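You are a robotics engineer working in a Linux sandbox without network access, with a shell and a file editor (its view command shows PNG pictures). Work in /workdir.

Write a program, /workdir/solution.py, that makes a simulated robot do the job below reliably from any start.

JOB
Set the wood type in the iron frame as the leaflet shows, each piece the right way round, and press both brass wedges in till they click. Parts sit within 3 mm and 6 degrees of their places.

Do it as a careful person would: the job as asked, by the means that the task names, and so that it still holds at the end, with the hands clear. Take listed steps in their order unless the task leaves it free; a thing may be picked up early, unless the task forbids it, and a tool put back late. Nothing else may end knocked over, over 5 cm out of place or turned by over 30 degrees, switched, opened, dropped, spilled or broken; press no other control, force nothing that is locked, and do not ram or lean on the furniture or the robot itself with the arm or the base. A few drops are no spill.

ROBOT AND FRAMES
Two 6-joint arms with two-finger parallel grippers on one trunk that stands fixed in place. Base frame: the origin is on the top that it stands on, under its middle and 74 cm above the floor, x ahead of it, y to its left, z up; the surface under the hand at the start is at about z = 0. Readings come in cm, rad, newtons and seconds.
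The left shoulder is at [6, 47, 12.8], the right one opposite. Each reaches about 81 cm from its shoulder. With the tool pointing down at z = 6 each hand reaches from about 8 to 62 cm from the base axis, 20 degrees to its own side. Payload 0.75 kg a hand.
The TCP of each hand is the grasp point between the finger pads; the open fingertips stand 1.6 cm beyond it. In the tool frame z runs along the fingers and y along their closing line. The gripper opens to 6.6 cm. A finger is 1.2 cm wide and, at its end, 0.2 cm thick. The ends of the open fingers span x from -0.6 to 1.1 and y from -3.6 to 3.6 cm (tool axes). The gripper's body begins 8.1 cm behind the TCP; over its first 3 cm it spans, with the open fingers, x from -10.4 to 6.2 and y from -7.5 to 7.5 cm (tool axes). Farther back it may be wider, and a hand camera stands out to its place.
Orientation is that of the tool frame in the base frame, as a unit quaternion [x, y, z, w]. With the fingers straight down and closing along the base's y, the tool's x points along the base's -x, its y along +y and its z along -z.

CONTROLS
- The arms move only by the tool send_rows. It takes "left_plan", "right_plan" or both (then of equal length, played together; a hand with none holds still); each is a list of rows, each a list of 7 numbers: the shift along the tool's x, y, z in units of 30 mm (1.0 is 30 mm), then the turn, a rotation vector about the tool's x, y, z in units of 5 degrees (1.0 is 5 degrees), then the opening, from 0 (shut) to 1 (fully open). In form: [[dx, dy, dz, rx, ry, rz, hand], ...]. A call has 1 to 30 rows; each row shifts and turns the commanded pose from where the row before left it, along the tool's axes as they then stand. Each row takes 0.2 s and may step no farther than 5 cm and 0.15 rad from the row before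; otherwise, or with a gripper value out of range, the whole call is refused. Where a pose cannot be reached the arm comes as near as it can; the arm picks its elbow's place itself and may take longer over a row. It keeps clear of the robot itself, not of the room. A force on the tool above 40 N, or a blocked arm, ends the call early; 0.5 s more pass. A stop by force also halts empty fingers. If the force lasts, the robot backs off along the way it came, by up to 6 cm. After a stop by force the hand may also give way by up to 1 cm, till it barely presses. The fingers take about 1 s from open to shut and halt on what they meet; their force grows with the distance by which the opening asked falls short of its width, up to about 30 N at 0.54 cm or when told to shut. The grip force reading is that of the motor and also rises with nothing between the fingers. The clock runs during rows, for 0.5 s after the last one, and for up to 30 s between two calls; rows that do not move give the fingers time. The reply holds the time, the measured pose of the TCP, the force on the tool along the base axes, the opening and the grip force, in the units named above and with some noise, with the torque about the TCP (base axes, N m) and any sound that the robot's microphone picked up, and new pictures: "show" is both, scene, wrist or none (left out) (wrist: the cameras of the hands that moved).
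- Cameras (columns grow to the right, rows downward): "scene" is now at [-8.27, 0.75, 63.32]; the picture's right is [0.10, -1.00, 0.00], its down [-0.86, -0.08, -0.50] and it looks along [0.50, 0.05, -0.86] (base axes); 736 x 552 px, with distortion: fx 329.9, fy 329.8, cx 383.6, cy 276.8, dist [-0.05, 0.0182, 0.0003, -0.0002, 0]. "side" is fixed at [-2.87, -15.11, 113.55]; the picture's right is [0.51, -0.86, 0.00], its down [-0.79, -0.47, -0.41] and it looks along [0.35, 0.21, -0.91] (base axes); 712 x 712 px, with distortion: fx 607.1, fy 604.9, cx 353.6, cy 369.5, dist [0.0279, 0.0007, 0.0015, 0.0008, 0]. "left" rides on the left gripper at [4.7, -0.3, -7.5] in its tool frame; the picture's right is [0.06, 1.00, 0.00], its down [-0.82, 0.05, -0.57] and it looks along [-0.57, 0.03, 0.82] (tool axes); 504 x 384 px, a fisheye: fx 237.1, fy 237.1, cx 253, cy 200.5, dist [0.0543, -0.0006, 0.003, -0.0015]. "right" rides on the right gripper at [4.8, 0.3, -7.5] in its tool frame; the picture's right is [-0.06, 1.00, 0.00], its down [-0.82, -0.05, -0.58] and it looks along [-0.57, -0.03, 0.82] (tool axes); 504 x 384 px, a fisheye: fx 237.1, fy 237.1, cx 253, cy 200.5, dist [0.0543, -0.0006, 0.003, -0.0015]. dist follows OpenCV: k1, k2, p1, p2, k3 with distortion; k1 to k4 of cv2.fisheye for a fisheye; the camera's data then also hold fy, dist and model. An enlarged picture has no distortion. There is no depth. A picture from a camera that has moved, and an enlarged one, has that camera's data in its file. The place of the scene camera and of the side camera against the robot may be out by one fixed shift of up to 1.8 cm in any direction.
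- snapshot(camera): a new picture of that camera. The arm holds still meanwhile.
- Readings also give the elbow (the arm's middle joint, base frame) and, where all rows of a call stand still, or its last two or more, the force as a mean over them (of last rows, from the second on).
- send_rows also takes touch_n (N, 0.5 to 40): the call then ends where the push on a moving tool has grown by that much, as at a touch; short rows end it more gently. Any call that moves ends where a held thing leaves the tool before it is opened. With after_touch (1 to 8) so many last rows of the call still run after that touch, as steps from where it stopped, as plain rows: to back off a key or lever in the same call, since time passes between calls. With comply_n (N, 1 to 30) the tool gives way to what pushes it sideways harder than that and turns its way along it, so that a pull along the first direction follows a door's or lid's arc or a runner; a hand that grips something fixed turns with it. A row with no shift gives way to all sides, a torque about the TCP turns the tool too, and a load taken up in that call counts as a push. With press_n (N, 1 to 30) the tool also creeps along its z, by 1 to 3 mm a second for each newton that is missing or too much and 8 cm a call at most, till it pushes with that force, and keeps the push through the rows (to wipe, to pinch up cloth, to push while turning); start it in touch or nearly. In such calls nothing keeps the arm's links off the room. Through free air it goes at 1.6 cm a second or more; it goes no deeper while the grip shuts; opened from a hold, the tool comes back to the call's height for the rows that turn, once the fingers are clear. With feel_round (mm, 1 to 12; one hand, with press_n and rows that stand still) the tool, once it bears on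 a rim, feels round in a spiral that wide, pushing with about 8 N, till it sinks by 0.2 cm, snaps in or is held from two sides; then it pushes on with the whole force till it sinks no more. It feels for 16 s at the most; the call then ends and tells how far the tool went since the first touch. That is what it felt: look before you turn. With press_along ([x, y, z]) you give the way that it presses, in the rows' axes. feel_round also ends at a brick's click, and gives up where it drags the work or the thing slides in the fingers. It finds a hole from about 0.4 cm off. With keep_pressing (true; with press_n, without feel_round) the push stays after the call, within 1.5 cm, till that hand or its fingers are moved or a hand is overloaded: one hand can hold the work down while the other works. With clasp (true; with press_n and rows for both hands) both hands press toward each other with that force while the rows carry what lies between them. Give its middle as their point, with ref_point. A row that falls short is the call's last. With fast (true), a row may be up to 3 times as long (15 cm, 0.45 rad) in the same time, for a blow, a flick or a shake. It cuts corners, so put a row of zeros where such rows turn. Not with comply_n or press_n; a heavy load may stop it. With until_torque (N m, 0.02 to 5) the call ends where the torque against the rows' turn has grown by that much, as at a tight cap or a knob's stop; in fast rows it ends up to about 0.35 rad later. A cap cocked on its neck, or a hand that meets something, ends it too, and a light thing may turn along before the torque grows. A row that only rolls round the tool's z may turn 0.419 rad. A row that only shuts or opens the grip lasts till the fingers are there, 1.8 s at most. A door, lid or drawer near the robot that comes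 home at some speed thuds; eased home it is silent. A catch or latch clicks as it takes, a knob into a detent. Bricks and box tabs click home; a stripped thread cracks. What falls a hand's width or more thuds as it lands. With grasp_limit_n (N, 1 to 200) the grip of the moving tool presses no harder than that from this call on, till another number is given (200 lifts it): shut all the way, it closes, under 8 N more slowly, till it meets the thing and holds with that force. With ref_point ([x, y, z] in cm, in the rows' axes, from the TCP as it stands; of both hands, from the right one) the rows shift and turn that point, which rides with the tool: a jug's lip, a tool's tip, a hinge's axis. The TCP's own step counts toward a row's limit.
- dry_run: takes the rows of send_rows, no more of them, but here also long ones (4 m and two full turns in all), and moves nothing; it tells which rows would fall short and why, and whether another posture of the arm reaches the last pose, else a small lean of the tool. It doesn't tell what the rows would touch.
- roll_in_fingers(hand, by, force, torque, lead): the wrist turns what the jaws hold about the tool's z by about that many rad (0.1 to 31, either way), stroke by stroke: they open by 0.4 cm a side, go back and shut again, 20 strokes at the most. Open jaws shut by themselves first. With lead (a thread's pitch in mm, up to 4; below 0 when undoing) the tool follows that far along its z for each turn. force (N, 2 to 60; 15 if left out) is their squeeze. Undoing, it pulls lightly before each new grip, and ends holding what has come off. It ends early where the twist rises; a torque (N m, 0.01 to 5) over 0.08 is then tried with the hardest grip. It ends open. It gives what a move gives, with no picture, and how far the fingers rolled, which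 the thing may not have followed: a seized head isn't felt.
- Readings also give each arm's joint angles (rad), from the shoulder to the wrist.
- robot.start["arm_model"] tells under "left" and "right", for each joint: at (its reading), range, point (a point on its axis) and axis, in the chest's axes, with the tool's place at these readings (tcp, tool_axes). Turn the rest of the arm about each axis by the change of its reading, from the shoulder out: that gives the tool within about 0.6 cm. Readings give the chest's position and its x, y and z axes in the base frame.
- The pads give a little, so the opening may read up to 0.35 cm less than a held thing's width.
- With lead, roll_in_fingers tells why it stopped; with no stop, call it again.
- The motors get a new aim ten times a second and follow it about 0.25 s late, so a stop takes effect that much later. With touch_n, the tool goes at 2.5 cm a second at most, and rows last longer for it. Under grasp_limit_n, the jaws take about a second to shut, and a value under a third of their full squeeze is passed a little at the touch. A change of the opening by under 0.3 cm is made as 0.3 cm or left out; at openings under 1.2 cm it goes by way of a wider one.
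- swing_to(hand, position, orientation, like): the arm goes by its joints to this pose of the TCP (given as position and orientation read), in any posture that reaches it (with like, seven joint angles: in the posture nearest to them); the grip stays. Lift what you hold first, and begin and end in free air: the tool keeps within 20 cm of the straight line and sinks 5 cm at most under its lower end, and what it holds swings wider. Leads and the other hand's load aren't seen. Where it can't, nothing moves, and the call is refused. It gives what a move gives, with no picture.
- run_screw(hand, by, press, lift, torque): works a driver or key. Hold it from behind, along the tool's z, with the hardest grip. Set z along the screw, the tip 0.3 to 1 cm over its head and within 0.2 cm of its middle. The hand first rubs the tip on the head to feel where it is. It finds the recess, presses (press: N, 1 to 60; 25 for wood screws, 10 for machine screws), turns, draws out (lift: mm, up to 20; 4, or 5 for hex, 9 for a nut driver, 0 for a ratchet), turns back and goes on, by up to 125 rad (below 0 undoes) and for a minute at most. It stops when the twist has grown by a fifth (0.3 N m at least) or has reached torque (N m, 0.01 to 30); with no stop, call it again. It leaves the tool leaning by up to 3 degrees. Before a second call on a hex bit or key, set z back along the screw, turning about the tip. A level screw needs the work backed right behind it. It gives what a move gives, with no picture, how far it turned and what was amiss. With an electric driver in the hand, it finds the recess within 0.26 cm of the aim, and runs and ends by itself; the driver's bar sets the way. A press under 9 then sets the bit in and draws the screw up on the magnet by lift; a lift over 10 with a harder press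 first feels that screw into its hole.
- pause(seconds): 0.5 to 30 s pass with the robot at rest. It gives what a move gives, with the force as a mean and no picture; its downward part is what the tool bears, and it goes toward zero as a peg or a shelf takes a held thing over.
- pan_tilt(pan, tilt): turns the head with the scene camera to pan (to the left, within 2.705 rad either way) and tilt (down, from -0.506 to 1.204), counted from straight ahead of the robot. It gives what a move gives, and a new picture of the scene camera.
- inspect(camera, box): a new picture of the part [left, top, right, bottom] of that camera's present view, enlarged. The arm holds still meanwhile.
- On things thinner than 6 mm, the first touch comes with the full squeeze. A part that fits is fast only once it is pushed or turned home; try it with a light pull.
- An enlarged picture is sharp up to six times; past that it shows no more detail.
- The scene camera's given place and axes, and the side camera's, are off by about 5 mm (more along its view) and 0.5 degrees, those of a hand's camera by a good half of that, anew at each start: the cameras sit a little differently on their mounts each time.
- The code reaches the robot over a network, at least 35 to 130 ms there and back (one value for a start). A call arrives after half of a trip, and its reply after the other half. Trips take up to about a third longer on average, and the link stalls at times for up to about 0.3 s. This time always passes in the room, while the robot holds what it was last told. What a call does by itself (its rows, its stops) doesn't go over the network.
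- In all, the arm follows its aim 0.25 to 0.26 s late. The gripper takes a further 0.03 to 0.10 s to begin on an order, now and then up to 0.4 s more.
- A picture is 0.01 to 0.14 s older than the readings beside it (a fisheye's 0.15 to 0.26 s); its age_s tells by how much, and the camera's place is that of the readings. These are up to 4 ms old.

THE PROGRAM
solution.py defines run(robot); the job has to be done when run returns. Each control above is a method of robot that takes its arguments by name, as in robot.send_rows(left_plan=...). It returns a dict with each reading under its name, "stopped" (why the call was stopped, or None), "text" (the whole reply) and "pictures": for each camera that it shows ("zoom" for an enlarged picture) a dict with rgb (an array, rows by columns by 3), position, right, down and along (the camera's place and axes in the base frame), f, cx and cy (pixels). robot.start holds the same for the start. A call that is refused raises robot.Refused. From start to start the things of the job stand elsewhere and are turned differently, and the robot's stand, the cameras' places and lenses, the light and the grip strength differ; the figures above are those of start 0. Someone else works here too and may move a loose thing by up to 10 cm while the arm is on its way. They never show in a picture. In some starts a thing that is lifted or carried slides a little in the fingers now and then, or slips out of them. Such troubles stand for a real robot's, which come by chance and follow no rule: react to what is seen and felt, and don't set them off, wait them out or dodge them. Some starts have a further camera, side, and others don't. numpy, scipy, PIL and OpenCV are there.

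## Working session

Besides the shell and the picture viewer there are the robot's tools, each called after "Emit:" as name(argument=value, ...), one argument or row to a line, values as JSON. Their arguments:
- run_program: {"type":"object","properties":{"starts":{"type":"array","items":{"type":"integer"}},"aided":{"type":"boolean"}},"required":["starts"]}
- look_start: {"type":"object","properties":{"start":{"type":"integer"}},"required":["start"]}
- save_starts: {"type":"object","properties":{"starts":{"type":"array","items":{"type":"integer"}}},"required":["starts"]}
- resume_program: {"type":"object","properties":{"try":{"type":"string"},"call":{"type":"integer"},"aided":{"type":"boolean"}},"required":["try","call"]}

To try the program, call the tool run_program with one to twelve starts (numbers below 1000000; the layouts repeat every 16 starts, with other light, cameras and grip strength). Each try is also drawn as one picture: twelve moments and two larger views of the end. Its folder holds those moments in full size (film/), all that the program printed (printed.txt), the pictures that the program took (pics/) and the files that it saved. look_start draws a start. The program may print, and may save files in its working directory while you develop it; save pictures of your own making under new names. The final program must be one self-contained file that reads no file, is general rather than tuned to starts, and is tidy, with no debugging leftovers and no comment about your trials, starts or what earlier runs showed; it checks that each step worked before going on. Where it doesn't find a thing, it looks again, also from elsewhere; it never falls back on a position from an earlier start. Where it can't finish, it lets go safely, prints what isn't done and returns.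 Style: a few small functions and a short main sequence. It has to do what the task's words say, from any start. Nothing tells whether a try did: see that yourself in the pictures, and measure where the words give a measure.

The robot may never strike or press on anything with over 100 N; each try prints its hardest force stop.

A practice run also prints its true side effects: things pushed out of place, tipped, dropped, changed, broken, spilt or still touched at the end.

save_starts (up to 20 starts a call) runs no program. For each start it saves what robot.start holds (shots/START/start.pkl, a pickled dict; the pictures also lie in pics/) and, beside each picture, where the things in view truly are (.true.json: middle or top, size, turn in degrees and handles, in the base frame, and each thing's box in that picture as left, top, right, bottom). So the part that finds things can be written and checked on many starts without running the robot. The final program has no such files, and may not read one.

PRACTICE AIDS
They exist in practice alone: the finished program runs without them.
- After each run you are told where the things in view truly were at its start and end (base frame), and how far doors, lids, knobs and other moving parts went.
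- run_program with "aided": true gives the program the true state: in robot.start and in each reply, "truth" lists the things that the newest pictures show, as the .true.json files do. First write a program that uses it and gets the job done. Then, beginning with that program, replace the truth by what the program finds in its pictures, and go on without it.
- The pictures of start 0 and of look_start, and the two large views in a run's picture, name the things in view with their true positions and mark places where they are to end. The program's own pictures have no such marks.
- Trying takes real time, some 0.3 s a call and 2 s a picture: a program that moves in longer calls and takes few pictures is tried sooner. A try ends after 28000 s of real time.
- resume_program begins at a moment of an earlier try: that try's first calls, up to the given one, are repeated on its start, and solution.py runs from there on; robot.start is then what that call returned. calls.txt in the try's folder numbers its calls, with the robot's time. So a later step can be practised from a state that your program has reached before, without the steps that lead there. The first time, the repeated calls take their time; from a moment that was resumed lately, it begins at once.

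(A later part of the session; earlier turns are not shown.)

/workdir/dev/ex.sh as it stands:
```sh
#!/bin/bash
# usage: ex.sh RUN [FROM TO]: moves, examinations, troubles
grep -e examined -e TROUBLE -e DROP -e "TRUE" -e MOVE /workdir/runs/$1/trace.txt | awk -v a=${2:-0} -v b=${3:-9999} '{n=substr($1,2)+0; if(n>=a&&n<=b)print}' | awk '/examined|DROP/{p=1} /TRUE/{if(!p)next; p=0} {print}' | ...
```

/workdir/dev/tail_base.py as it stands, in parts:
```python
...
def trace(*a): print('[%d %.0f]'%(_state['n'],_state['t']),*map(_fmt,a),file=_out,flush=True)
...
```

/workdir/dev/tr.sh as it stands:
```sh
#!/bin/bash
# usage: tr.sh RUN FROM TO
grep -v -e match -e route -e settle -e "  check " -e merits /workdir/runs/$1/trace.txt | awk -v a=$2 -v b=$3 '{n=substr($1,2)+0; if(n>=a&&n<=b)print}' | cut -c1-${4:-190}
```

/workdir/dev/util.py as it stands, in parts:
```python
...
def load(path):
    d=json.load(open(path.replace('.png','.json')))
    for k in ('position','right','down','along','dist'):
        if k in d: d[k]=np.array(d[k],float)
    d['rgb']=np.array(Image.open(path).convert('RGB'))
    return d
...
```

Emit:
run_program(
  starts=[200,201,202,203,204,205,206,207,208,209,210,211],
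  aided=true,
)

```text
start 200: the program ran to its end; ended at 1128 s after 524 calls; force stops 0; side effects: none; picture: runs/035_start200/film.png
truly, at the start (base frame, cm): star type block middle [14.6, -9.7, 1.2], turned -105.0 degrees; letter s type block middle [22.2, 30.8, 1.2], turned -51.0 degrees; letter k type block middle [23.2, 24.3, 1.2], turned -2.0 degrees; letter n type block middle [36.6, 44.0, 1.2], turned 98.0 degrees; letter a type block middle [28.8, 21.1, 1.2], turned -176.0 degrees; letter h type block middle [11.0, 32.9, 1.2], turned 69.0 degrees; letter t type block middle [51.5, 28.4, 1.2], turned 115.0 degrees; heart type block middle [43.5, 13.6, 1.2], turned 31.0 degrees; diamond border strip middle [18.8, -25.1, 1.2], turned -62.0 degrees; spacing stick middle [37.4, -28.1, 0.7], turned -162.0 degrees; spacing stick middle [35.1, -51.3, 0.7], turned -118.0 degrees; long brass wedge middle [22.4, -39.9, 0.9], turned 44.0 degrees; short brass wedge middle [44.6, -42.7, 0.9], turned -78.0 degrees; type layout card middle [64.6, 20.4, 10.7], turned -88.0 degrees; leaflet middle [65.1, -24.9, 13.3], turned -93.0 degrees
truly, at the end (base frame, cm): star type block middle [35.1, 4.5, 3.2], turned -90.0 degrees; letter s type block middle [35.1, 2.1, 3.2], turned 90.0 degrees; letter k type block middle [35.1, -0.5, 3.2], turned -90.0 degrees; letter n type block middle [35.1, -3.2, 3.2], turned 90.0 degrees; letter a type block middle [35.1, -6.1, 3.2], turned -90.0 degrees; letter h type block middle [35.1, -8.9, 3.2], turned -90.0 degrees; letter t type block middle [35.1, -11.4, 3.2], turned -90.0 degrees; heart type block middle [35.1, -13.7, 3.2], turned -90.0 degrees; diamond border strip middle [39.9, -5.0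, 3.2], turned -90.0 degrees; spacing stick middle [38.3, -5.0, 2.7], turned -90.0 degrees; spacing stick middle [31.9, -5.0, 2.7], turned -90.0 degrees; long brass wedge middle [29.9, -5.0, 3.1], turned 90.0 degrees; short brass wedge middle [35.1, -15.9, 3.1], turned -90.0 degrees
The type is set, and both wedges have clicked.

start 201: the program ran to its end; ended at 1305 s after 601 calls; force stops 0; side effects: none; picture: runs/035_start201/film.png
truly, at the start (base frame, cm): star type block middle [46.3, 6.0, 1.2], turned 133.0 degrees; letter s type block middle [23.8, 6.8, 1.2], turned -91.0 degrees; letter k type block middle [47.2, 15.9, 1.2], turned -57.0 degrees; letter n type block middle [16.4, 31.7, 1.2], turned -45.0 degrees; letter a type block middle [33.6, 7.5, 1.2], turned -10.0 degrees; letter h type block middle [17.5, 0.9, 1.2], turned -30.0 degrees; letter t type block middle [21.7, 22.7, 1.2], turned -76.0 degrees; heart type block middle [33.8, 29.0, 1.2], turned 129.0 degrees; diamond border strip middle [39.5, -42.8, 1.2], turned -95.0 degrees; spacing stick middle [30.5, -63.3, 0.7], turned -2.0 degrees; spacing stick middle [18.4, -33.5, 0.7], turned -29.0 degrees; long brass wedge middle [46.0, -37.6, 0.9], turned 108.0 degrees; short brass wedge middle [44.8, -54.0, 0.9], turned -54.0 degrees; leaflet middle [61.2, -35.6, 13.3], turned -95.0 degrees; type layout card middle [65.7, 7.7, 10.7], turned -96.0 degrees
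truly, at the end (base frame, cm): star type block middle [35.2, -5.5, 3.2], turned -90.0 degrees; letter s type block middle [35.1, -7.9, 3.2], turned -90.0 degrees; letter k type block middle [35.1, -10.5, 3.2], turned -90.0 degrees; letter n type block middle [35.1, -13.2, 3.2], turned 90.0 degrees; letter a type block middle [35.1, -16.1, 3.2], turned -90.0 degrees; letter h type block middle [35.1, -18.9, 3.2], turned -90.0 degrees; letter t type block middle [35.1, -21.4, 3.2], turned -90.0 degrees; heart type block middle [35.1, -23.7, 3.2], turned -90.0 degrees; diamond border strip middle [39.9, -15.0, 3.2], turned -90.0 degrees; spacing stick middle [38.3, -15.0, 2.7], turned 90.0 degrees; spacing stick middle [32.0, -15.0, 2.7], turned -90.0 degrees; long brass wedge middle [29.9, -15.0, 3.1], turned -89.0 degrees; short brass wedge middle [35.1, -25.9, 3.1], turned -90.0 degrees; leaflet middle [61.2, -35.6, 13.3], turned -95.0 degrees
The type is set, and both wedges have clicked.

start 202: the program ran to its end; ended at 1087 s after 497 calls; force stops 0; side effects: none; picture: runs/035_start202/film.png
truly, at the start (base frame, cm): star type block middle [40.7, 50.3, 1.2], turned -178.0 degrees; letter s type block middle [25.0, 36.6, 1.2], turned -73.0 degrees; letter k type block middle [46.2, 25.1, 1.2], turned -132.0 degrees; letter n type block middle [30.8, 55.0, 1.2], turned -113.0 degrees; letter a type block middle [12.0, 32.2, 1.2], turned 89.0 degrees; letter h type block middle [14.0, 8.0, 1.2], turned 54.0 degrees; letter t type block middle [27.4, 28.4, 1.2], turned -122.0 degrees; heart type block middle [41.6, 36.5, 1.2], turned 33.0 degrees; diamond border strip middle [27.5, -13.1, 1.2], turned -6.0 degrees; spacing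 stick middle [38.9, -21.7, 0.7], turned 171.0 degrees; spacing stick middle [26.3, -30.3, 0.7], turned 11.0 degrees; long brass wedge middle [28.2, -38.9, 0.9], turned -132.0 degrees; short brass wedge middle [46.4, -38.0, 0.9], turned 108.0 degrees; type layout card middle [65.6, 30.0, 10.7], turned -93.0 degrees; leaflet middle [64.0, -14.2, 13.3], turned -93.0 degrees
truly, at the end (base frame, cm): star type block middle [35.2, 14.5, 3.2], turned -90.0 degrees; letter s type block middle [35.1, 12.1, 3.2], turned -90.0 degrees; letter k type block middle [35.1, 9.5, 3.2], turned -90.0 degrees; letter n type block middle [35.1, 6.8, 3.2], turned 90.0 degrees; letter a type block middle [35.1, 3.9, 3.2], turned -90.0 degrees; letter h type block middle [35.1, 1.1, 3.2], turned 90.0 degrees; letter t type block middle [35.0, -1.4, 3.2], turned -90.0 degrees; heart type block middle [35.0, -3.7, 3.2], turned -90.0 degrees; diamond border strip middle [40.0, 5.0, 3.2], turned -90.0 degrees; spacing stick middle [38.3, 5.0, 2.7], turned 90.0 degrees; spacing stick middle [31.9, 4.9, 2.7], turned -90.0 degrees; long brass wedge middle [30.0, 5.0, 3.1], turned 90.0 degrees; short brass wedge middle [35.1, -5.9, 3.1], turned -90.0 degrees
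The type is set, and both wedges have clicked.

start 203: the program ran to its end; ended at 1056 s after 511 calls; force stops 0; side effects: none; picture: runs/035_start203/film.png
truly, at the start (base frame, cm): star type block middle [47.2, 8.6, 1.2], turned 170.0 degrees; letter s type block middle [27.1, 21.9, 1.2], turned 16.0 degrees; letter k type block middle [14.8, -4.6, 1.2], turned 5.0 degrees; letter n type block middle [14.1, 25.0, 1.2], turned -110.0 degrees; letter a type block middle [24.2, 32.8, 1.2], turned -70.0 degrees; letter h type block middle [45.6, 0.4, 1.2], turned -12.0 degrees; letter t type block middle [40.1, 18.7, 1.2], turned 27.0 degrees; heart type block middle [45.5, 23.9, 1.2], turned 88.0 degrees; diamond border strip middle [40.6, -18.8, 1.2], turned 45.0 degrees; spacing stick middle [9.8, -17.8, 0.7], turned 142.0 degrees; spacing stick middle [34.3, -51.0, 0.7], turned 2.0 degrees; long brass wedge middle [24.2, -39.5, 0.9], turned -94.0 degrees; short brass wedge middle [40.5, -33.7, 0.9], turned 109.0 degrees; leaflet middle [60.5, -20.8, 13.3], turned -91.0 degrees; type layout card middle [61.4, 20.9, 10.7], turned -85.0 degrees
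truly, at the end (base frame, cm): star type block middle [30.2, 9.5, 3.2], turned -90.0 degrees; letter s type block middle [30.2, 7.1, 3.2], turned 90.0 degrees; letter k type block middle [30.1, 4.5, 3.2], turned -90.0 degrees; letter n type block middle [30.1, 1.8, 3.2], turned -90.0 degrees; letter a type block middle [30.1, -1.1, 3.2], turned -90.0 degrees; letter h type block middle [30.1, -3.9, 3.2], turned -90.0 degrees; letter t type block middle [30.1, -6.4, 3.2], turned -90.0 degrees; heart type block middle [30.1, -8.7, 3.2], turned -90.0 degrees; diamond border strip middle [35.0, 0.0, 3.2], turned -90.0 degrees; spacing stick middle [27.0, 0.0, 2.7], turned 90.0 degrees; spacing stick middle [33.3, 0.0, 2.7], turned 90.0 degrees; long brass wedge middle [24.9, 0.0, 3.1], turned 90.0 degrees; short brass wedge middle [30.1, -10.9, 3.1], turned -90.0 degrees
The type is set, and both wedges have clicked.

start 204: the program ran to its end; ended at 2198 s after 952 calls; force stops 0; side effects: none; picture: runs/035_start204/film.png
truly, at the start (base frame, cm): star type block middle [27.9, 49.1, 1.2], turned 172.0 degrees; letter s type block middle [42.8, 14.3, 1.2], turned 163.0 degrees; letter k type block middle [44.1, -1.0, 1.2], turned -146.0 degrees; letter n type block middle [15.2, 27.1, 1.2], turned -4.0 degrees; letter a type block middle [36.1, 19.9, 1.2], turned -88.0 degrees; letter h type block middle [40.4, 37.2, 1.2], turned -163.0 degrees; letter t type block middle [18.1, 10.6, 1.2], turned -86.0 degrees; heart type block middle [24.5, 39.3, 1.2], turned -11.0 degrees; diamond border strip middle [30.6, -36.1, 1.2], turned 171.0 degrees; spacing stick middle [21.8, -24.8, 0.7], turned 0.0 degrees; spacing stick middle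 [23.7, -29.5, 0.7], turned 179.0 degrees; long brass wedge middle [24.1, -44.9, 0.9], turned 93.0 degrees; short brass wedge middle [30.9, -44.1, 0.9], turned 30.0 degrees; leaflet middle [60.4, -20.0, 13.3], turned -87.0 degrees; type layout card middle [57.0, 26.0, 10.7], turned -99.0 degrees
truly, at the end (base frame, cm): star type block middle [30.1, 9.5, 3.2], turned -90.0 degrees; letter s type block middle [30.1, 7.1, 3.2], turned -90.0 degrees; letter k type block middle [30.1, 4.5, 3.2], turned -90.0 degrees; letter n type block middle [30.1, 1.8, 3.2], turned -90.0 degrees; letter a type block middle [30.1, -1.1, 3.2], turned -90.0 degrees; letter h type block middle [30.1, -3.9, 3.2], turned 90.0 degrees; letter t type block middle [30.1, -6.4, 3.2], turned -90.0 degrees; heart type block middle [30.1, -8.7, 3.2], turned -90.0 degrees; diamond border strip middle [35.0, 0.0, 3.2], turned 90.0 degrees; spacing stick middle [26.9, 0.0, 2.7], turned 90.0 degrees; spacing stick middle [33.3, 0.0, 2.7], turned 90.0 degrees; long brass wedge middle [24.9, 0.0, 3.1], turned 90.0 degrees; short brass wedge middle [30.1, -10.9, 3.1], turned -91.0 degrees; type layout card middle [57.0, 26.0, 10.7], turned -99.0 degrees; ink pad middle [56.5, -56.0, 0.8], turned -82.0 degrees
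Looking again, because the left arm was stopped: out of reach.
Looking again, because the long wedge does not go into the frame.
Looking again, because the long wedge does not go into the frame.
Looking again, because the long wedge does not go into the frame.
The type is set, and both wedges have clicked.

start 205: the program ran to its end; ended at 1231 s after 553 calls; force stops 0; side effects: none; picture: runs/035_start205/film.png
truly, at the start (base frame, cm): star type block middle [18.0, 12.2, 1.2], turned 102.0 degrees; letter s type block middle [13.2, 30.3, 1.2], turned 135.0 degrees; letter k type block middle [43.8, -11.0, 1.2], turned -11.0 degrees; letter n type block middle [33.7, 18.9, 1.2], turned -18.0 degrees; letter a type block middle [40.2, 48.0, 1.2], turned 140.0 degrees; letter h type block middle [16.8, -9.2, 1.2], turned 154.0 degrees; letter t type block middle [23.3, 23.3, 1.2], turned 147.0 degrees; heart type block middle [43.4, -1.0, 1.2], turned 10.0 degrees; diamond border strip middle [34.8, -20.5, 1.2], turned 4.0 degrees; spacing stick middle [28.2, -27.4, 0.7], turned -14.0 degrees; spacing stick middle [35.2, -41.8, 0.7], turned -15.0 degrees; long brass wedge middle [10.9, -32.6, 0.9], turned -18.0 degrees; short brass wedge middle [31.4, -34.9, 0.9], turned 106.0 degrees; leaflet middle [58.3, -19.8, 13.3], turned -89.0 degrees; type layout card middle [57.5, 26.1, 10.7], turned -85.0 degrees
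truly, at the end (base frame, cm): star type block middle [30.2, 9.5, 3.2], turned -90.0 degrees; letter s type block middle [30.2, 7.1, 3.2], turned 90.0 degrees; letter k type block middle [30.2, 4.5, 3.2], turned -90.0 degrees; letter n type block middle [30.1, 1.8, 3.2], turned -90.0 degrees; letter a type block middle [30.1, -1.1, 3.2], turned -90.0 degrees; letter h type block middle [30.1, -3.9, 3.2], turned 90.0 degrees; letter t type block middle [30.1, -6.4, 3.2], turned -90.0 degrees; heart type block middle [30.1, -8.7, 3.2], turned -90.0 degrees; diamond border strip middle [35.0, 0.0, 3.2], turned -90.0 degrees; spacing stick middle [27.0, -0.1, 2.7], turned 90.0 degrees; spacing stick middle [33.3, 0.0, 2.7], turned -90.0 degrees; long brass wedge middle [24.9, 0.0, 3.1], turned 90.0 degrees; short brass wedge middle [30.1, -10.9, 3.1], turned -90.0 degrees
The type is set, and both wedges have clicked.

start 206: the program ran to its end; ended at 1326 s after 617 calls; force stops 0; side effects: none; picture: runs/035_start206/film.png
truly, at the start (base frame, cm): star type block middle [31.7, 10.8, 1.2], turned -139.0 degrees; letter s type block middle [26.5, 19.4, 1.2], turned -134.0 degrees; letter k type block middle [15.6, 0.5, 1.2], turned 17.0 degrees; letter n type block middle [36.5, 21.1, 1.2], turned 164.0 degrees; letter a type block middle [32.6, 35.6, 1.2], turned 47.0 degrees; letter h type block middle [45.5, -0.5, 1.2], turned 149.0 degrees; letter t type block middle [19.7, 28.8, 1.2], turned 151.0 degrees; heart type block middle [15.6, 35.7, 1.2], turned -132.0 degrees; diamond border strip middle [13.3, -26.1, 1.2], turned 3.0 degrees; spacing stick middle [28.5, -34.0, 0.7], turned 2.0 degrees; spacing stick middle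 [38.4, -54.8, 0.7], turned 104.0 degrees; long brass wedge middle [19.3, -41.9, 0.9], turned 119.0 degrees; short brass wedge middle [29.7, -52.2, 0.9], turned 15.0 degrees; type layout card middle [60.5, 13.3, 10.7], turned -87.0 degrees; leaflet middle [56.6, -28.7, 13.3], turned -89.0 degrees
truly, at the end (base frame, cm): star type block middle [30.1, -0.5, 3.2], turned -90.0 degrees; letter s type block middle [30.1, -2.9, 3.2], turned -90.0 degrees; letter k type block middle [30.1, -5.5, 3.2], turned -90.0 degrees; letter n type block middle [30.1, -8.2, 3.2], turned -90.0 degrees; letter a type block middle [30.1, -11.1, 3.2], turned -90.0 degrees; letter h type block middle [30.1, -13.9, 3.2], turned 90.0 degrees; letter t type block middle [30.1, -16.4, 3.2], turned -90.0 degrees; heart type block middle [30.1, -18.7, 3.2], turned -90.0 degrees; diamond border strip middle [34.9, -10.0, 3.2], turned -90.0 degrees; spacing stick middle [27.0, -10.0, 2.7], turned 90.0 degrees; spacing stick middle [33.3, -10.0, 2.7], turned 90.0 degrees; long brass wedge middle [24.9, -10.0, 3.1], turned -89.0 degrees; short brass wedge middle [30.1, -20.9, 3.1], turned -90.0 degrees; leaflet middle [56.6, -28.7, 13.3], turned -89.0 degrees
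The type is set, and both wedges have clicked.

start 207: the program ran to its end; ended at 1247 s after 575 calls; force stops 0; side effects: none; picture: runs/035_start207/film.png
truly, at the start (base frame, cm): star type block middle [33.3, 44.3, 1.2], turned -105.0 degrees; letter s type block middle [30.7, 26.1, 1.2], turned 161.0 degrees; letter k type block middle [39.4, 23.9, 1.2], turned 143.0 degrees; letter n type block middle [37.8, 33.5, 1.2], turned 126.0 degrees; letter a type block middle [45.4, 14.6, 1.2], turned -94.0 degrees; letter h type block middle [46.7, -1.5, 1.2], turned -96.0 degrees; letter t type block middle [16.3, 34.4, 1.2], turned 135.0 degrees; heart type block middle [34.3, 14.5, 1.2], turned 122.0 degrees; diamond border strip middle [18.6, -27.9, 1.2], turned -76.0 degrees; spacing stick middle [40.5, -32.8, 0.7], turned -1.0 degrees; spacing stick middle [36.2, -41.5, 0.7], turned -3.0 degrees; long brass wedge middle [30.6, -54.2, 0.9], turned -14.0 degrees; short brass wedge middle [38.0, -47.0, 0.9], turned -56.0 degrees; type layout card middle [64.4, 21.7, 10.7], turned -85.0 degrees; leaflet middle [65.1, -23.4, 13.3], turned -89.0 degrees
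truly, at the end (base frame, cm): star type block middle [35.2, 4.5, 3.2], turned -90.0 degrees; letter s type block middle [35.2, 2.1, 3.2], turned -90.0 degrees; letter k type block middle [35.1, -0.5, 3.2], turned -90.0 degrees; letter n type block middle [35.1, -3.2, 3.2], turned 90.0 degrees; letter a type block middle [35.1, -6.1, 3.2], turned -90.0 degrees; letter h type block middle [35.1, -8.9, 3.2], turned 90.0 degrees; letter t type block middle [35.1, -11.4, 3.2], turned -90.0 degrees; heart type block middle [35.1, -13.7, 3.2], turned -90.0 degrees; diamond border strip middle [39.9, -5.0, 3.2], turned -90.0 degrees; spacing stick middle [32.0, -5.1, 2.7], turned 90.0 degrees; spacing stick middle [38.3, -5.0, 2.7], turned 90.0 degrees; long brass wedge middle [29.9, -5.0, 3.1], turned 90.0 degrees; short brass wedge middle [35.1, -15.9, 3.1], turned -90.0 degrees
The type is set, and both wedges have clicked.

start 208: the program ran to its end; ended at 1221 s after 574 calls; force stops 0; side effects: none; picture: runs/035_start208/film.png
truly, at the start (base frame, cm): star type block middle [16.2, 28.2, 1.2], turned -61.0 degrees; letter s type block middle [43.1, 44.9, 1.2], turned 151.0 degrees; letter k type block middle [15.9, 22.1, 1.2], turned 122.0 degrees; letter n type block middle [31.8, 52.8, 1.2], turned -43.0 degrees; letter a type block middle [26.3, 47.2, 1.2], turned 87.0 degrees; letter h type block middle [30.9, 26.8, 1.2], turned 162.0 degrees; letter t type block middle [42.9, 32.6, 1.2], turned 56.0 degrees; heart type block middle [18.0, 14.1, 1.2], turned -5.0 degrees; diamond border strip middle [25.1, -12.3, 1.2], turned -8.0 degrees; spacing stick middle [35.3, -32.7, 0.7], turned -157.0 degrees; spacing stick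 middle [35.7, -22.5, 0.7], turned -2.0 degrees; long brass wedge middle [31.8, -44.2, 0.9], turned -135.0 degrees; short brass wedge middle [44.9, -46.5, 0.9], turned -168.0 degrees; leaflet middle [63.8, -16.6, 13.3], turned -88.0 degrees; type layout card middle [64.9, 26.3, 10.7], turned -98.0 degrees
truly, at the end (base frame, cm): star type block middle [35.2, 14.5, 3.2], turned -90.0 degrees; letter s type block middle [35.1, 12.1, 3.2], turned 90.0 degrees; letter k type block middle [35.1, 9.5, 3.2], turned -90.0 degrees; letter n type block middle [35.1, 6.8, 3.2], turned -90.0 degrees; letter a type block middle [35.1, 3.9, 3.2], turned -90.0 degrees; letter h type block middle [35.1, 1.1, 3.2], turned 90.0 degrees; letter t type block middle [35.1, -1.4, 3.2], turned -90.0 degrees; heart type block middle [35.1, -3.7, 3.2], turned -91.0 degrees; diamond border strip middle [40.0, 5.0, 3.2], turned -90.0 degrees; spacing stick middle [38.3, 5.0, 2.7], turned 90.0 degrees; spacing stick middle [31.9, 4.9, 2.7], turned -90.0 degrees; long brass wedge middle [30.0, 5.0, 3.1], turned 89.0 degrees; short brass wedge middle [35.1, -5.9, 3.1], turned -90.0 degrees
The type is set, and both wedges have clicked.

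start 209: the program ran to its end; ended at 1246 s after 574 calls; force stops 0; side effects: none; picture: runs/035_start209/film.png
truly, at the start (base frame, cm): star type block middle [9.0, 0.5, 1.2], turned 55.0 degrees; letter s type block middle [26.4, 29.6, 1.2], turned -109.0 degrees; letter k type block middle [29.0, 13.5, 1.2], turned -26.0 degrees; letter n type block middle [20.8, 20.5, 1.2], turned -155.0 degrees; letter a type block middle [42.4, 18.4, 1.2], turned 113.0 degrees; letter h type block middle [39.5, 12.1, 1.2], turned -68.0 degrees; letter t type block middle [34.4, 24.2, 1.2], turned -18.0 degrees; heart type block middle [31.0, 35.6, 1.2], turned -136.0 degrees; diamond border strip middle [9.9, -24.7, 1.2], turned 160.0 degrees; spacing stick middle [34.9, -39.8, 0.7], turned 2.0 degrees; spacing stick middle [34.1, -47.1, 0.7], turned 162.0 degrees; long brass wedge middle [26.7, -63.0, 0.9], turned -98.0 degrees; short brass wedge middle [28.9, -56.1, 0.9], turned -171.0 degrees; leaflet middle [58.8, -30.1, 13.3], turned -95.0 degrees; type layout card middle [56.8, 18.1, 10.7], turned -93.0 degrees; ink pad middle [56.4, -66.0, 0.8], turned -82.0 degrees
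truly, at the end (base frame, cm): star type block middle [30.1, -0.5, 3.2], turned -90.0 degrees; letter s type block middle [30.1, -2.9, 3.2], turned -90.0 degrees; letter k type block middle [30.1, -5.5, 3.2], turned -90.0 degrees; letter n type block middle [30.1, -8.2, 3.2], turned -90.0 degrees; letter a type block middle [30.1, -11.1, 3.2], turned -90.0 degrees; letter h type block middle [30.1, -13.9, 3.2], turned -90.0 degrees; letter t type block middle [30.1, -16.4, 3.2], turned -90.0 degrees; heart type block middle [30.1, -18.7, 3.2], turned -90.0 degrees; diamond border strip middle [34.9, -10.0, 3.2], turned 90.0 degrees; spacing stick middle [27.0, -10.0, 2.7], turned 90.0 degrees; spacing stick middle [33.3, -10.0, 2.7], turned -90.0 degrees; long brass wedge middle [24.9, -10.0, 3.1], turned 90.0 degrees; short brass wedge middle [30.1, -20.9, 3.1], turned -90.0 degrees; leaflet middle [58.8, -30.1, 13.3], turned -95.0 degrees
The type is set, and both wedges have clicked.

start 210: the program ran to its end; ended at 1198 s after 517 calls; force stops 0; side effects: none; picture: runs/035_start210/film.png
truly, at the start (base frame, cm): star type block middle [39.9, 39.8, 1.2], turned 36.0 degrees; letter s type block middle [49.3, 7.9, 1.2], turned 156.0 degrees; letter k type block middle [23.7, 17.9, 1.2], turned 110.0 degrees; letter n type block middle [38.0, 33.4, 1.2], turned 74.0 degrees; letter a type block middle [38.0, 14.7, 1.2], turned 63.0 degrees; letter h type block middle [30.6, 30.0, 1.2], turned 25.0 degrees; letter t type block middle [18.9, 6.6, 1.2], turned 52.0 degrees; heart type block middle [16.2, 29.6, 1.2], turned -144.0 degrees; diamond border strip middle [41.1, -27.1, 1.2], turned -179.0 degrees; spacing stick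 middle [19.5, -11.5, 0.7], turned -103.0 degrees; spacing stick middle [24.8, -37.3, 0.7], turned 7.0 degrees; long brass wedge middle [40.1, -50.4, 0.9], turned 49.0 degrees; short brass wedge middle [46.2, -51.2, 0.9], turned 40.0 degrees; type layout card middle [65.0, 20.2, 10.7], turned -100.0 degrees; leaflet middle [64.6, -29.4, 13.3], turned -94.0 degrees
truly, at the end (base frame, cm): star type block middle [35.1, 4.5, 3.2], turned -90.0 degrees; letter s type block middle [35.1, 2.1, 3.2], turned 90.0 degrees; letter k type block middle [35.1, -0.5, 3.2], turned -90.0 degrees; letter n type block middle [35.1, -3.2, 3.2], turned 90.0 degrees; letter a type block middle [35.1, -6.1, 3.2], turned -90.0 degrees; letter h type block middle [35.1, -8.9, 3.2], turned 90.0 degrees; letter t type block middle [35.1, -11.4, 3.2], turned -90.0 degrees; heart type block middle [35.0, -13.7, 3.2], turned -90.0 degrees; diamond border strip middle [39.9, -5.0, 3.2], turned -90.0 degrees; spacing stick middle [31.9, -5.1, 2.7], turned -90.0 degrees; spacing stick middle [38.3, -5.0, 2.7], turned 90.0 degrees; long brass wedge middle [29.9, -5.0, 3.1], turned 90.0 degrees; short brass wedge middle [35.1, -15.9, 3.1], turned -89.0 degrees
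Looking again, because the near stick is not where it was.
The type is set, and both wedges have clicked.

start 211: the program ran to its end; ended at 1098 s after 526 calls; force stops 0; side effects: none; picture: runs/035_start211/film.png
truly, at the start (base frame, cm): star type block middle [18.3, 33.9, 1.2], turned -60.0 degrees; letter s type block middle [37.1, 22.2, 1.2], turned 88.0 degrees; letter k type block middle [38.6, 33.8, 1.2], turned -112.0 degrees; letter n type block middle [25.9, 31.5, 1.2], turned 153.0 degrees; letter a type block middle [38.3, 14.6, 1.2], turned -6.0 degrees; letter h type block middle [32.2, 27.7, 1.2], turned -152.0 degrees; letter t type block middle [39.3, -4.3, 1.2], turned -25.0 degrees; heart type block middle [27.4, 20.2, 1.2], turned 8.0 degrees; diamond border strip middle [10.7, 1.0, 1.2], turned -91.0 degrees; spacing stick middle [5.8, -23.5, 0.7], turned -159.0 degrees; spacing stick middle [29.0, -52.0, 0.7], turned 21.0 degrees; long brass wedge middle [29.6, -40.8, 0.9], turned 40.0 degrees; short brass wedge middle [29.4, -27.7, 0.9], turned 124.0 degrees; type layout card middle [55.3, 19.9, 10.7], turned -100.0 degrees; leaflet middle [54.3, -24.2, 13.3], turned -93.0 degrees
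truly, at the end (base frame, cm): star type block middle [25.1, 9.5, 3.2], turned -90.0 degrees; letter s type block middle [25.1, 7.1, 3.2], turned 90.0 degrees; letter k type block middle [25.1, 4.5, 3.2], turned -90.0 degrees; letter n type block middle [25.1, 1.8, 3.2], turned 90.0 degrees; letter a type block middle [25.1, -1.1, 3.2], turned -90.0 degrees; letter h type block middle [25.1, -3.9, 3.2], turned -90.0 degrees; letter t type block middle [25.1, -6.4, 3.2], turned -90.0 degrees; heart type block middle [25.1, -8.7, 3.2], turned -90.0 degrees; diamond border strip middle [30.0, -0.1, 3.2], turned -90.0 degrees; spacing stick middle [22.0, 0.0, 2.7], turned -90.0 degrees; spacing stick middle [28.3, 0.0, 2.7], turned 90.0 degrees; long brass wedge middle [19.9, 0.0, 3.1], turned -90.0 degrees; short brass wedge middle [25.1, -10.9, 3.1], turned -90.0 degrees; leaflet middle [54.3, -24.2, 13.3], turned -93.0 degrees; ink pad middle [51.5, -56.0, 0.8], turned -82.0 degrees
The type is set, and both wedges have clicked.
```

```bash
cd /workdir; dev/ex.sh 035_start204 | grep -v "block" | cut -c1-150; grep -n -e TROUBLE runs/035_start204/trace.txt
```

```text
[70 186] MOVE strip right final 0.71 2.85 0.00 0.00
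[100 249] MOVE far stick right final 0.12 3.70 0.00 0.00
[136 315] MOVE near stick right final 0.07 3.70 0.00 0.00
[458 915] MOVE long wedge right [14. 4. 0.9] 1.30 3.80 0.00 0.00
[479 969] MOVE long wedge left final 2.10 6.60 50.00 40.00
[490 1010] TROUBLE the left arm was stopped: out of reach
[514 1084] examined long wedge 3 0.77[0 1. 0 0.89] 0.77[0 1. 0 0.89] 0.68[0 0.88 0.48 0.88] 0.67[0 0.88 0.48 0.88] 0.66[ 0 0 1. 1.09]
[514 1084] TRUE long brass wedge [14.8, 2.7, 0.9] -132.00 tilt 90 d [1.15 0.85 0.02]
[514 1084] MOVE long wedge left final 2.70 6.60 45.00 45.00
[570 1215] TROUBLE the long wedge does not go into the frame
[606 1329] examined long wedge 3 0.75[0 1. 0 0.89] 0.75[0 1. 0 0.89] 0.68[0 0.88 0.48 0.88] 0.68[0 0.88 0.48 0.87] 0.66[0 0 -1. 1.09]
[606 1329] TRUE long brass wedge [14.7, 2.6, 0.9] -136.00 tilt 90 d [1.26 0.85 0.03]
[606 1329] MOVE long wedge left final 4.20 6.60 45.00 45.00
[669 1468] TROUBLE the long wedge does not go into the frame
[703 1580] examined long wedge 3 0.76[0 1. 0 0.89] 0.76[0 1. 0 0.89] 0.69[0 0.88 0.48 0.87] 0.67[0 0.88 0.48 0.88] 0.66[0 0 -1. 1.1]
[703 1580] TRUE long brass wedge [14.7, 2.6, 0.9] -135.00 tilt 90 d [1.27 0.84 0.02]
[703 1580] MOVE long wedge left final 5.70 6.60 45.00 45.00
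[757 1710] TROUBLE the long wedge does not go into the frame
[793 1822] examined long wedge 3 0.74[0 1. 0 0.89] 0.74[0 1. 0 0.89] 0.69[0 0.88 0.48 0.87] 0.69[0 0.88 0.48 0.88] 0.66[0 0 -1. 1.09]
[793 1822] TRUE long brass wedge [14.5, 2.7, 0.9] -135.00 tilt 90 d [1.28 0.77 0.02]
[793 1822] MOVE long wedge left final 7.21 6.60 45.00 45.00
[861 1972] MOVE short wedge right [14. -8. 0.9] 1.17 5.00 0.00 0.00
[888 2048] MOVE short wedge right final 1.97 5.00 50.00 40.00
566:[490 1010] TROUBLE the left arm was stopped: out of reach
691:[570 1215] TROUBLE the long wedge does not go into the frame
827:[669 1468] TROUBLE the long wedge does not go into the frame
953:[757 1710] TROUBLE the long wedge does not go into the frame
```

```bash
cd /workdir && dev/tr.sh 035_start204 479 491 170; echo ...; dev/tr.sh 035_start204 514 571 190
```

```text
[479 969] MOVE long wedge left final 2.10 6.60 50.00 40.00
[484 988] piece long wedge 0.95 133 0.89 [14.04  3.91  0.89] [ 0.12 -0.04 -0.01]
[489 1009] piece long wedge 0.97 120 0.96 [14.28  3.71  0.92] [ 0.24 -0.2   0.03]
[490 1010] TROUBLE the left arm was stopped: out of reach
...
[514 1084] examined long wedge 3 0.77[0.   1.   0.   0.89] 0.77[0.   1.   0.   0.89] 0.68[-0.    0.88  0.48  0.88] 0.67[0.   0.88 0.48 0.88] 0.66[ 0.   -0.    1.    1.09]
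[514 1084]    TRUE long brass wedge [14.8, 2.7, 0.9] -132.00 tilt 90 true-believed [1.15 0.85 0.02]
[514 1084] MOVE long wedge left final 2.70 6.60 45.00 45.00
[518 1101] piece long wedge 0.95 133 0.89 [14.02  3.93  0.86] [ 0.08  0.08 -0.01]
[525 1122] piece long wedge 0.98 122 1.00 [14.32  3.69  0.93] [ 0.29 -0.24  0.06]
[527 1126] gripped long wedge 4.94 5.00 [ 0.04  0.02  0.08 -0.18  0.37 -0.44]
[533 1155] held long wedge 0.87 181 [-0.02  0.13  0.35  0.08  0.07  0.08]
[537 1159] held long wedge 0.83 172 [-0.01  0.15  0.4   0.1   0.01 -0.26]
[537 1159] frame left 0.89 322 [-0.02 -0.03  0.06 -0.5  -0.22  0.24]
[540 1163] touch [-0.65  0.51 -0.03] [-0.05  0.08  1.33] aim [-0.21  0.    0.77] [-2.4  0.8  8. ] 1.35
[540 1163]    TRUE long brass wedge [25.1, 0.1, 5.0] 90.00 tilt 13 true-believed [ 1.29  0.86 -0.03]
[541 1164] touch [-0.23  0.58  0.37] [0.48 0.19 1.35] aim [0.59 0.   0.77] [-2.5 14.3  7.5] 1.31
[541 1164]    TRUE long brass wedge [25.2, -0.4, 5.0] 91.00 tilt 13 true-believed [ 1.27  0.85 -0.05]
[543 1172] touch [-0.64  0.15  0.35] [0.17 0.25 0.87] aim [ 0.3  -0.    0.25] [-0.2 -0.4 -0.9] 1.51
[543 1172]    TRUE long brass wedge [25.2, -0.2, 4.5] 91.00 tilt 1 true-believed [ 1.38  0.79 -0.07]
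[544 1173] touch [-0.8   0.53  0.08] [0.17 0.24 0.84] aim [ 0.1  0.  -0.1] [-5.   4.5 16.3] 1.52
[544 1173]    TRUE long brass wedge [25.2, -0.2, 4.5] 90.00 tilt 1 true-believed [ 1.38  0.8  -0.04]
[547 1177] held long wedge 0.89 186 [0.02 0.14 0.33 0.07 0.03 0.13]
[551 1181] held long wedge 0.78 162 [0.01 0.11 0.28 0.03 0.04 0.17]
[551 1181] frame left 0.89 313 [-0.04  0.04 -0.11 -0.42 -0.07  0.13]
[554 1184] touch [-0.57 -0.09 -0.51] [0.35 0.03 1.25] aim [ 0.21 -0.    0.77] [-0.9  1.4  7.5] 1.68
[554 1184]    TRUE long brass wedge [25.0, -0.3, 4.9] 89.00 tilt 12 true-believed [ 1.29  0.81 -0.05]
[555 1186] touch [-0.62  0.24 -0.64] [-0.25 -0.03  1.3 ] aim [-0.59 -0.    0.77] [  0.  -10.4  -2.8] 1.72
[555 1186]    TRUE long brass wedge [24.9, 0.3, 5.0] 89.00 tilt 13 true-believed [1.3  0.77 0.  ]
[557 1194] touch [-0.24  0.47 -0.59] [-0.   -0.01  0.78] aim [-0.3  -0.    0.25] [0.4 6.9 4.8] 1.54
[557 1194]    TRUE long brass wedge [25.0, 0.0, 4.5] 89.00 tilt 0 true-believed [1.35 0.85 0.02]
[558 1195] touch [-0.75  0.43 -0.08] [0.1  0.04 0.77] aim [-0.1  0.  -0.1] [-1.9 10.2  9.7] 1.53
[558 1195]    TRUE long brass wedge [25.0, -0.1, 4.5] 90.00 tilt 1 true-believed [1.34 0.8  0.03]
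[561 1199] held long wedge 0.92 192 [-0.01  0.12  0.3   0.07  0.03  0.02]
[563 1201] held long wedge 0.79 164 [-0.    0.16  0.39  0.08  0.06 -0.08]
[563 1201] frame left 0.90 325 [ 0.   -0.01 -0.02 -0.35 -0.12  0.11]
[566 1205] touch [-0.4   0.5   0.35] [-0.06  0.02  1.35] aim [-0.21  0.    0.77] [-1.3  0.7  6.8] 1.35
[566 1205]    TRUE long brass wedge [25.1, 0.1, 5.0] 91.00 tilt 13 true-believed [ 1.31  0.92 -0.05]
[567 1206] touch [-0.25  0.26  0.66] [0.49 0.09 1.39] aim [0.59 0.   0.77] [-2.6 14.7  6.5] 1.30
[567 1206]    TRUE long brass wedge [25.1, -0.4, 5.0] 91.00 tilt 13 true-believed [ 1.25  0.85 -0.09]
[569 1214] touch [-0.87 -0.08  0.22] [0.2  0.16 0.92] aim [ 0.3  -0.    0.25] [-1.4 -5.8 -0.8] 1.51
[569 1214]    TRUE long brass wedge [25.1, -0.2, 4.5] 90.00 tilt 1 true-believed [ 1.35  0.78 -0.12]
[570 1215] touch [-1.03  0.32  0.3 ] [0.19 0.14 0.88] aim [ 0.1  0.  -0.1] [-2.1  5.3 13.2] 1.52
[570 1215]    TRUE long brass wedge [25.1, -0.2, 4.5] 91.00 tilt 1 true-believed [ 1.36  0.8  -0.08]
[570 1215] TROUBLE the long wedge does not go into the frame
```

```bash
cd /workdir && dev/tr.sh 035_start204 425 458 150 | grep -v "TRUE.*block" ; dev/tr.sh 035_start204 793 862 190 | grep -e touch -e TRUE -e press -e "in frame" -e held; grep -h "check near" runs/035_start204/trace.txt; grep -h pushed runs/035_start204/trace.txt
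```

```text
[428 853] touch [-0.36  0.04  0.12] [ 0.55 -0.04  0.14] aim [ 0.47 -0.    0.  ] [0.3 0.3 4. ] 1.12
[429 854] touch [ 0.07 -0.14 -0.36] [-0.05  0.08  0.37] aim [-0.25  0.    0.  ] [  5.7 -11.2  -2. ] 1.16
[432 857] piece heart block 0.82 74 1.00 [29.   -7.51  3.28] [ 0.01 -0.2   0.13]
[432 857] in frame heart block [ 0.15 -0.33  0.13  0.    0.    2.38]
[434 861] frame left 0.83 126 [-0.02  0.   -0.02  0.1  -0.08 -0.07]
[442 872] pushed [ 0.21 -4.17  1.41] [ 0.  -4.4  0.8] [-3.8  9.1  0.6] -0.23
[444 876]    TRUE spacing stick [26.1, 0.0, 2.7] 90.00 tilt 0 true-believed [ 1.35 -0.06  0.  ]
[449 895] frame right 0.58 76 [-0.05 -0.06 -0.05 -0.1   0.12  0.02]
[452 901] pushed [10.18 -0.31  1.22] [10.  -0.2  1.2] [-4.5 -7.7  1.4] 0.18
[457 915] scene 0 0.75
[458 915] check 0.71 371
[458 915] MOVE long wedge right [14.   4.   0.9] 1.30 3.80 0.00 0.00
[793 1822]    TRUE long brass wedge [14.5, 2.7, 0.9] -135.00 tilt 90 true-believed [1.28 0.77 0.02]
[812 1894] held long wedge 0.91 190 [-0.02  0.13  0.24  0.05 -0.13 -0.48]
[817 1899] held long wedge 0.74 154 [ 0.    0.14  0.35  0.07 -0.02 -0.28]
[821 1903] touch [-0.39  0.71  0.22] [-0.05  0.03  1.42] aim [-0.21  0.    0.77] [-1.4  3.2  9.3] 1.35
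[821 1903]    TRUE long brass wedge [25.0, 0.1, 5.0] 90.00 tilt 12 true-believed [ 1.3   0.81 -0.12]
[822 1905] touch [-0.23 -0.07  0.38] [0.52 0.17 1.45] aim [0.59 0.   0.77] [-2.4 13.5  6. ] 1.30
[822 1905]    TRUE long brass wedge [25.2, -0.5, 5.0] 90.00 tilt 13 true-believed [ 1.33  0.87 -0.15]
[824 1912] touch [-0.89 -0.16  0.57] [0.17 0.21 0.98] aim [ 0.3  -0.    0.25] [-0.4 -0.3 -0.3] 1.50
[824 1912]    TRUE long brass wedge [25.2, -0.2, 4.5] 90.00 tilt 0 true-believed [ 1.38  0.82 -0.18]
[825 1914] touch [-1.15  0.27  0.15] [0.17 0.22 0.94] aim [ 0.1  0.  -0.1] [-4.3  5.7 14.7] 1.52
[825 1914]    TRUE long brass wedge [25.2, -0.2, 4.5] 90.00 tilt 0 true-believed [ 1.37  0.82 -0.14]
[828 1918] held long wedge 0.92 191 [ 0.01  0.16  0.28  0.06 -0.09 -0.31]
[830 1920] held long wedge 0.88 182 [ 0.01  0.11  0.19  0.01 -0.02 -0.28]
[841 1931] touch [0.78 0.3  0.27] [ 0.26 -0.1   0.67] aim [ 0.21 -0.    0.77] [-0.8  0.1  2.2] 1.68
[841 1931]    TRUE long brass wedge [24.8, -0.2, 4.3] 90.00 tilt 13 true-believed [ 1.28  0.74 -0.07]
[842 1932] touch [ 0.28  0.58 -0.01] [-0.22 -0.09  0.75] aim [-0.59 -0.    0.77] [  1.5 -13.2  -4.3] 1.71
[842 1932]    TRUE long brass wedge [24.9, 0.2, 4.4] 90.00 tilt 13 true-believed [ 1.37  0.82 -0.05]
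[844 1941] touch [0.03 0.43 0.22] [-0.07 -0.05  0.38] aim [-0.3  -0.    0.25] [ 0.   6.4 -1.5] 1.53
[844 1941]    TRUE long brass wedge [24.9, 0.1, 4.1] 90.00 tilt 1 true-believed [1.31 0.79 0.02]
[845 1942] touch [-0.01 -0.04 -0.32] [ 0.09 -0.04  0.03] aim [-0.1  0.  -0.1] [-1.8  7.5  0.8] 1.53
[845 1942]    TRUE long brass wedge [24.9, -0.1, 3.7] 89.00 tilt 1 true-believed [ 1.36  0.78 -0.03]
[848 1946] in frame long wedge [ -0.15   0.06  -0.     0.     0.   178.47]
[848 1946]    TRUE long brass wedge [24.9, 0.0, 3.2] 90.00 tilt 0 true-believed [1.49 0.68 0.1 ]
[856 1963] press 6 [ 0.44 -5.09  2.31] [ 1.1 -2.9  9.4] 
[857 1966] press 14 [ 0.53 -5.06  2.28] [ 0.5  0.4 15. ] 
[858 1969] press 21 [ 0.75 -4.95  2.2 ] [-2.4  5.1 21.6] snap
[859 1970]    TRUE long brass wedge [24.9, 0.0, 3.1] 90.00 tilt 0 true-believed [1.49 0.68 0.  ]
[458 915]    check near stick 0.68 0.87 [ 0.03 -0.08  0.    0.    0.    0.15]
[498 1038]    check near stick 0.68 0.87 [ 0.03 -0.08  0.   -0.   -0.    0.14]
[503 1048]    check near stick 0.68 0.87 [ 0.03 -0.08  0.    0.   -0.    0.14]
[590 1282]    check near stick 0.62 0.86 [ 0.06 -0.07  0.    0.    0.   -0.08]
[595 1292]    check near stick 0.61 0.86 [ 0.07 -0.07  0.   -0.    0.   -0.07]
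[687 1533]    check near stick 0.47 0.90 [-0.   -0.11 -0.01 -0.    0.    0.1 ]
[692 1544]    check near stick 0.65 0.90 [ 0.06 -0.06 -0.    0.    0.    0.04]
[777 1776]    check near stick 0.34 0.91 [ 0.21 -0.07 -0.   -0.   -0.    0.1 ]
[782 1786]    check near stick 0.40 0.92 [-0.   -0.08 -0.02  0.    0.    0.04]
[952 2197]    check near stick 0.76 0.97 [ 0.04 -0.03 -0.02  0.   -0.   -0.03]
[134 312] pushed [-0.2   1.62  0.67] [0.  1.9 0.7] [ -6.5 -10.3  -0.1] 0.28
[442 872] pushed [ 0.21 -4.17  1.41] [ 0.  -4.4  0.8] [-3.8  9.1  0.6] -0.23
[452 901] pushed [10.18 -0.31  1.22] [10.  -0.2  1.2] [-4.5 -7.7  1.4] 0.18
```

```bash
cd /workdir && awk '{n=substr($1,2)+0; if(n>=433&&n<=444)print}' runs/035_start204/trace.txt | grep -v block | cut -c1-150; sed -n '434,446p' runs/035_start204/calls.txt | cut -c1-150; python - <<'E'
import glob,re,numpy as np
R={0:[],1:[],2:[]}
for f in sorted(glob.glob('/workdir/runs/0[23]*/trace.txt')):
    for l in open(f):
        if 'pushed' in l:
            v=[float(x) for x in re.findall(r'-?\d+\.\d*',l[l.index('pushed'):])]
            if len(v)<10: continue
            k=0 if v[4]>1 else 1 if v[4]<-4 else 2
            R[k].append(v[:3]+v[6:]+[f.split('/')[-2]])
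np.set_printoptions(precision=2,suppress=True,linewidth=150)
for k in R:
    a=np.array([r[:7] for r in R[k]]); print(k,len(a)); print(np.percentile(a[:,[0,1,2,6]],[0,2,10,50,90,98,100],axis=0).T)
    for r in R[k]:
        if r[2]>[1.1,1.2,1.6][k] or r[6]<-0.05: print('   ',r)
E
```

```text
[434 861] frame left 0.83 126 [-0.02  0.   -0.02  0.1  -0.08 -0.07]
[435 864] settle left [-0.23 -0.18  0.32] [  0.     1.44 -13.47  -4.61  13.99   0.  ]
[436 864] settle left [-0.02 -0.06  0.2 ] [ 0.    0.   -7.39 -1.08  8.3   0.  ]
[437 866] settle left [ 0.03 -0.17  0.43] [  0.     0.49 -15.95   0.    14.22   0.  ]
[438 867] settle left [-0.02 -0.08  0.27] [ 0.    0.   -9.03  0.    9.93  0.  ]
[439 868] settle left [ 0.03 -0.05  0.26] [  0.     0.   -10.84   0.    11.9   -2.67]
[440 869] settle left [ 0.02 -0.05  0.24] [  0.     0.   -10.29   0.    11.77   0.  ]
[442 872] pushed [ 0.21 -4.17  1.41] [ 0.  -4.4  0.8] [-3.8  9.1  0.6] -0.23
[444 876]    TRUE spacing stick [26.1, 0.0, 2.7] 90.00 tilt 0 true-believed [ 1.35 -0.06  0.  ]
[444 876] route left 0 39
434 861.4 s snapshot
435 863.5 s send_rows
436 864.5 s send_rows
437 865.7 s send_rows
438 866.6 s send_rows
439 867.6 s send_rows
440 868.6 s send_rows
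441 869.5 s send_rows
442 872.5 s send_rows
443 873.7 s send_rows
444 875.6 s send_rows
445 882.2 s send_rows
446 884.6 s send_rows
0 71
[[-0.45 -0.38 -0.27 -0.09  0.22  0.48  0.67]
 [ 0.33  0.83  1.54  1.65  1.73  1.8   1.95]
 [ 0.44  0.51  0.58  0.81  0.98  1.05  1.11]
 [-0.05  0.1   0.17  0.25  0.36  1.07  1.57]]
    [-0.45, 1.95, 1.11, -9.1, -11.8, 0.3, -0.05, '024_start43']
1 55
[[-0.51 -0.43 -0.23 -0.01  0.25  0.28  0.29]
 [-5.01 -5.01 -4.96 -4.78 -4.56 -4.46 -4.17]
 [ 0.62  0.64  0.78  0.95  1.07  1.26  1.41]
 [-0.23  0.06  0.16  0.38  0.56  0.61  0.61]]
    [-0.44, -4.46, 1.27, -5.8, -7.2, 1.4, 0.06, '031_start113']
    [0.21, -4.17, 1.41, -3.8, 9.1, 0.6, -0.23, '035_start204']
2 55
[[ 9.9   9.94  9.98 10.11 10.21 10.22 10.24]
 [-0.48 -0.42 -0.36 -0.18  0.01  0.14  0.35]
 [ 0.95  1.    1.05  1.23  1.43  1.52  1.57]
 [-0.1  -0.06 -0.02  0.11  0.21  0.22  0.24]]
    [9.9, 0.14, 1.57, -6.2, -11.2, 1.4, -0.1, '020_start23']
    [9.94, 0.35, 1.51, -6.6, -11.5, -0.4, -0.06, '031_start151']
```

```bash
cd /workdir/dev && python - <<'E'
import pickle,glob
log=pickle.load(open('/workdir/runs/035_start204/log.pkl','rb'))
for n in (489,490): print(log[n][0],log[n][2]['text'][:900],'\n')
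for n in (435,436,437,440,441,442): print(n,len(log[n][1].get('left_plan',[])),log[n][2]['left_joint angles'],log[n][2]['left_position'],log[n][2]['left_force'],log[n][2]['text'][:60].replace('\n',' '))
for f in sorted(glob.glob('/workdir/runs/0[23]*/printed.txt')):
    for l in open(f):
        if 'out of reach' in l: print(f,l.strip())
E
```

```text
snapshot taken 

send_rows t: 1010.5
left_position: [13.05, 3.16, 3.35]
left_orientation: [0.337, 0.844, -0.15, 0.388]
left_force: [-0.5, 2.6, 3.4]
left_wrist_torque: [0.0, -0.13, 0.15]
left_width: 6.59
left_grip_force: 0.0
left_joint angles: [1.689, 0.307, 0.0, 2.147, -1.454, 0.663, 2.143]
left_elbow: [4.19, 32.29, 39.61]
left hand out of reach, approached as far as the arm can: row 3 (row 3: the arm would meet the robot's body; short by 0.6 cm and 0.017 rad)
right_position: [26.73, -44.69, 33.78]
right_orientation: [0.014, 0.999, 0.018, 0.034]
right_force: [-0.3, 0.6, -0.6]
right_wrist_torque: [0.03, -0.01, -0.06]
right_width: 3.33
right_grip_force: 0.1
right_joint angles: [0.082, -0.469, 0.0, 1.649, 0.031, 1.892, 0.12]
right_elbow: [-2.3, -47.7, 42.2]
left joints allow a turn about the tool's z of: [0.175, -0.873]
chest position: [-0.02, 0.0, 12.8]
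chest axes: [[1.0, 0.0, 0.0], [0.0, 1.0, 0.0], [0.0, 0.0, 1.0]] 

435 7 [1.21, 0.599, 0.0, 1.225, -0.005, 1.307, -0.363] [24.15, -0.76, 6.75] [0.0, -0.5, 2.0] t: 863.5 left_position: [24.15, -0.76, 6.75] left_orientatio
436 2 [1.21, 0.599, 0.0, 1.229, -0.017, 1.304, -0.361] [24.34, -0.65, 6.64] [1.4, -1.5, 2.2] t: 864.5 left_position: [24.34, -0.65, 6.64] left_orientatio
437 3 [1.21, 0.607, 0.0, 1.239, -0.017, 1.281, -0.361] [24.38, -0.76, 5.87] [0.5, -1.9, 2.4] t: 865.7 left_position: [24.38, -0.76, 5.87] left_orientatio
440 2 [1.21, 0.609, 0.0, 1.244, -0.021, 1.278, -0.363] [24.37, -0.65, 5.67] [-1.3, 3.7, 1.0] t: 868.6 left_position: [24.37, -0.65, 5.67] left_orientatio
441 2 [1.21, 0.609, 0.0, 1.244, -0.021, 1.278, -0.363] [24.37, -0.64, 5.65] [-1.8, 3.4, 1.0] t: 869.5 left_position: [24.37, -0.64, 5.65] left_orientatio
442 12 [1.182, 0.632, 0.0, 1.218, -0.019, 1.271, -0.389] [25.96, -0.79, 5.25] [-3.8, 9.1, 0.6] t: 872.5 left_position: [25.96, -0.79, 5.25] left_orientatio
/workdir/runs/021_start29/printed.txt Looking again, because the right arm was stopped: out of reach.
/workdir/runs/021_start29/printed.txt Looking again, because the right arm was stopped: out of reach.
/workdir/runs/035_start204/printed.txt Looking again, because the left arm was stopped: out of reach.
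```

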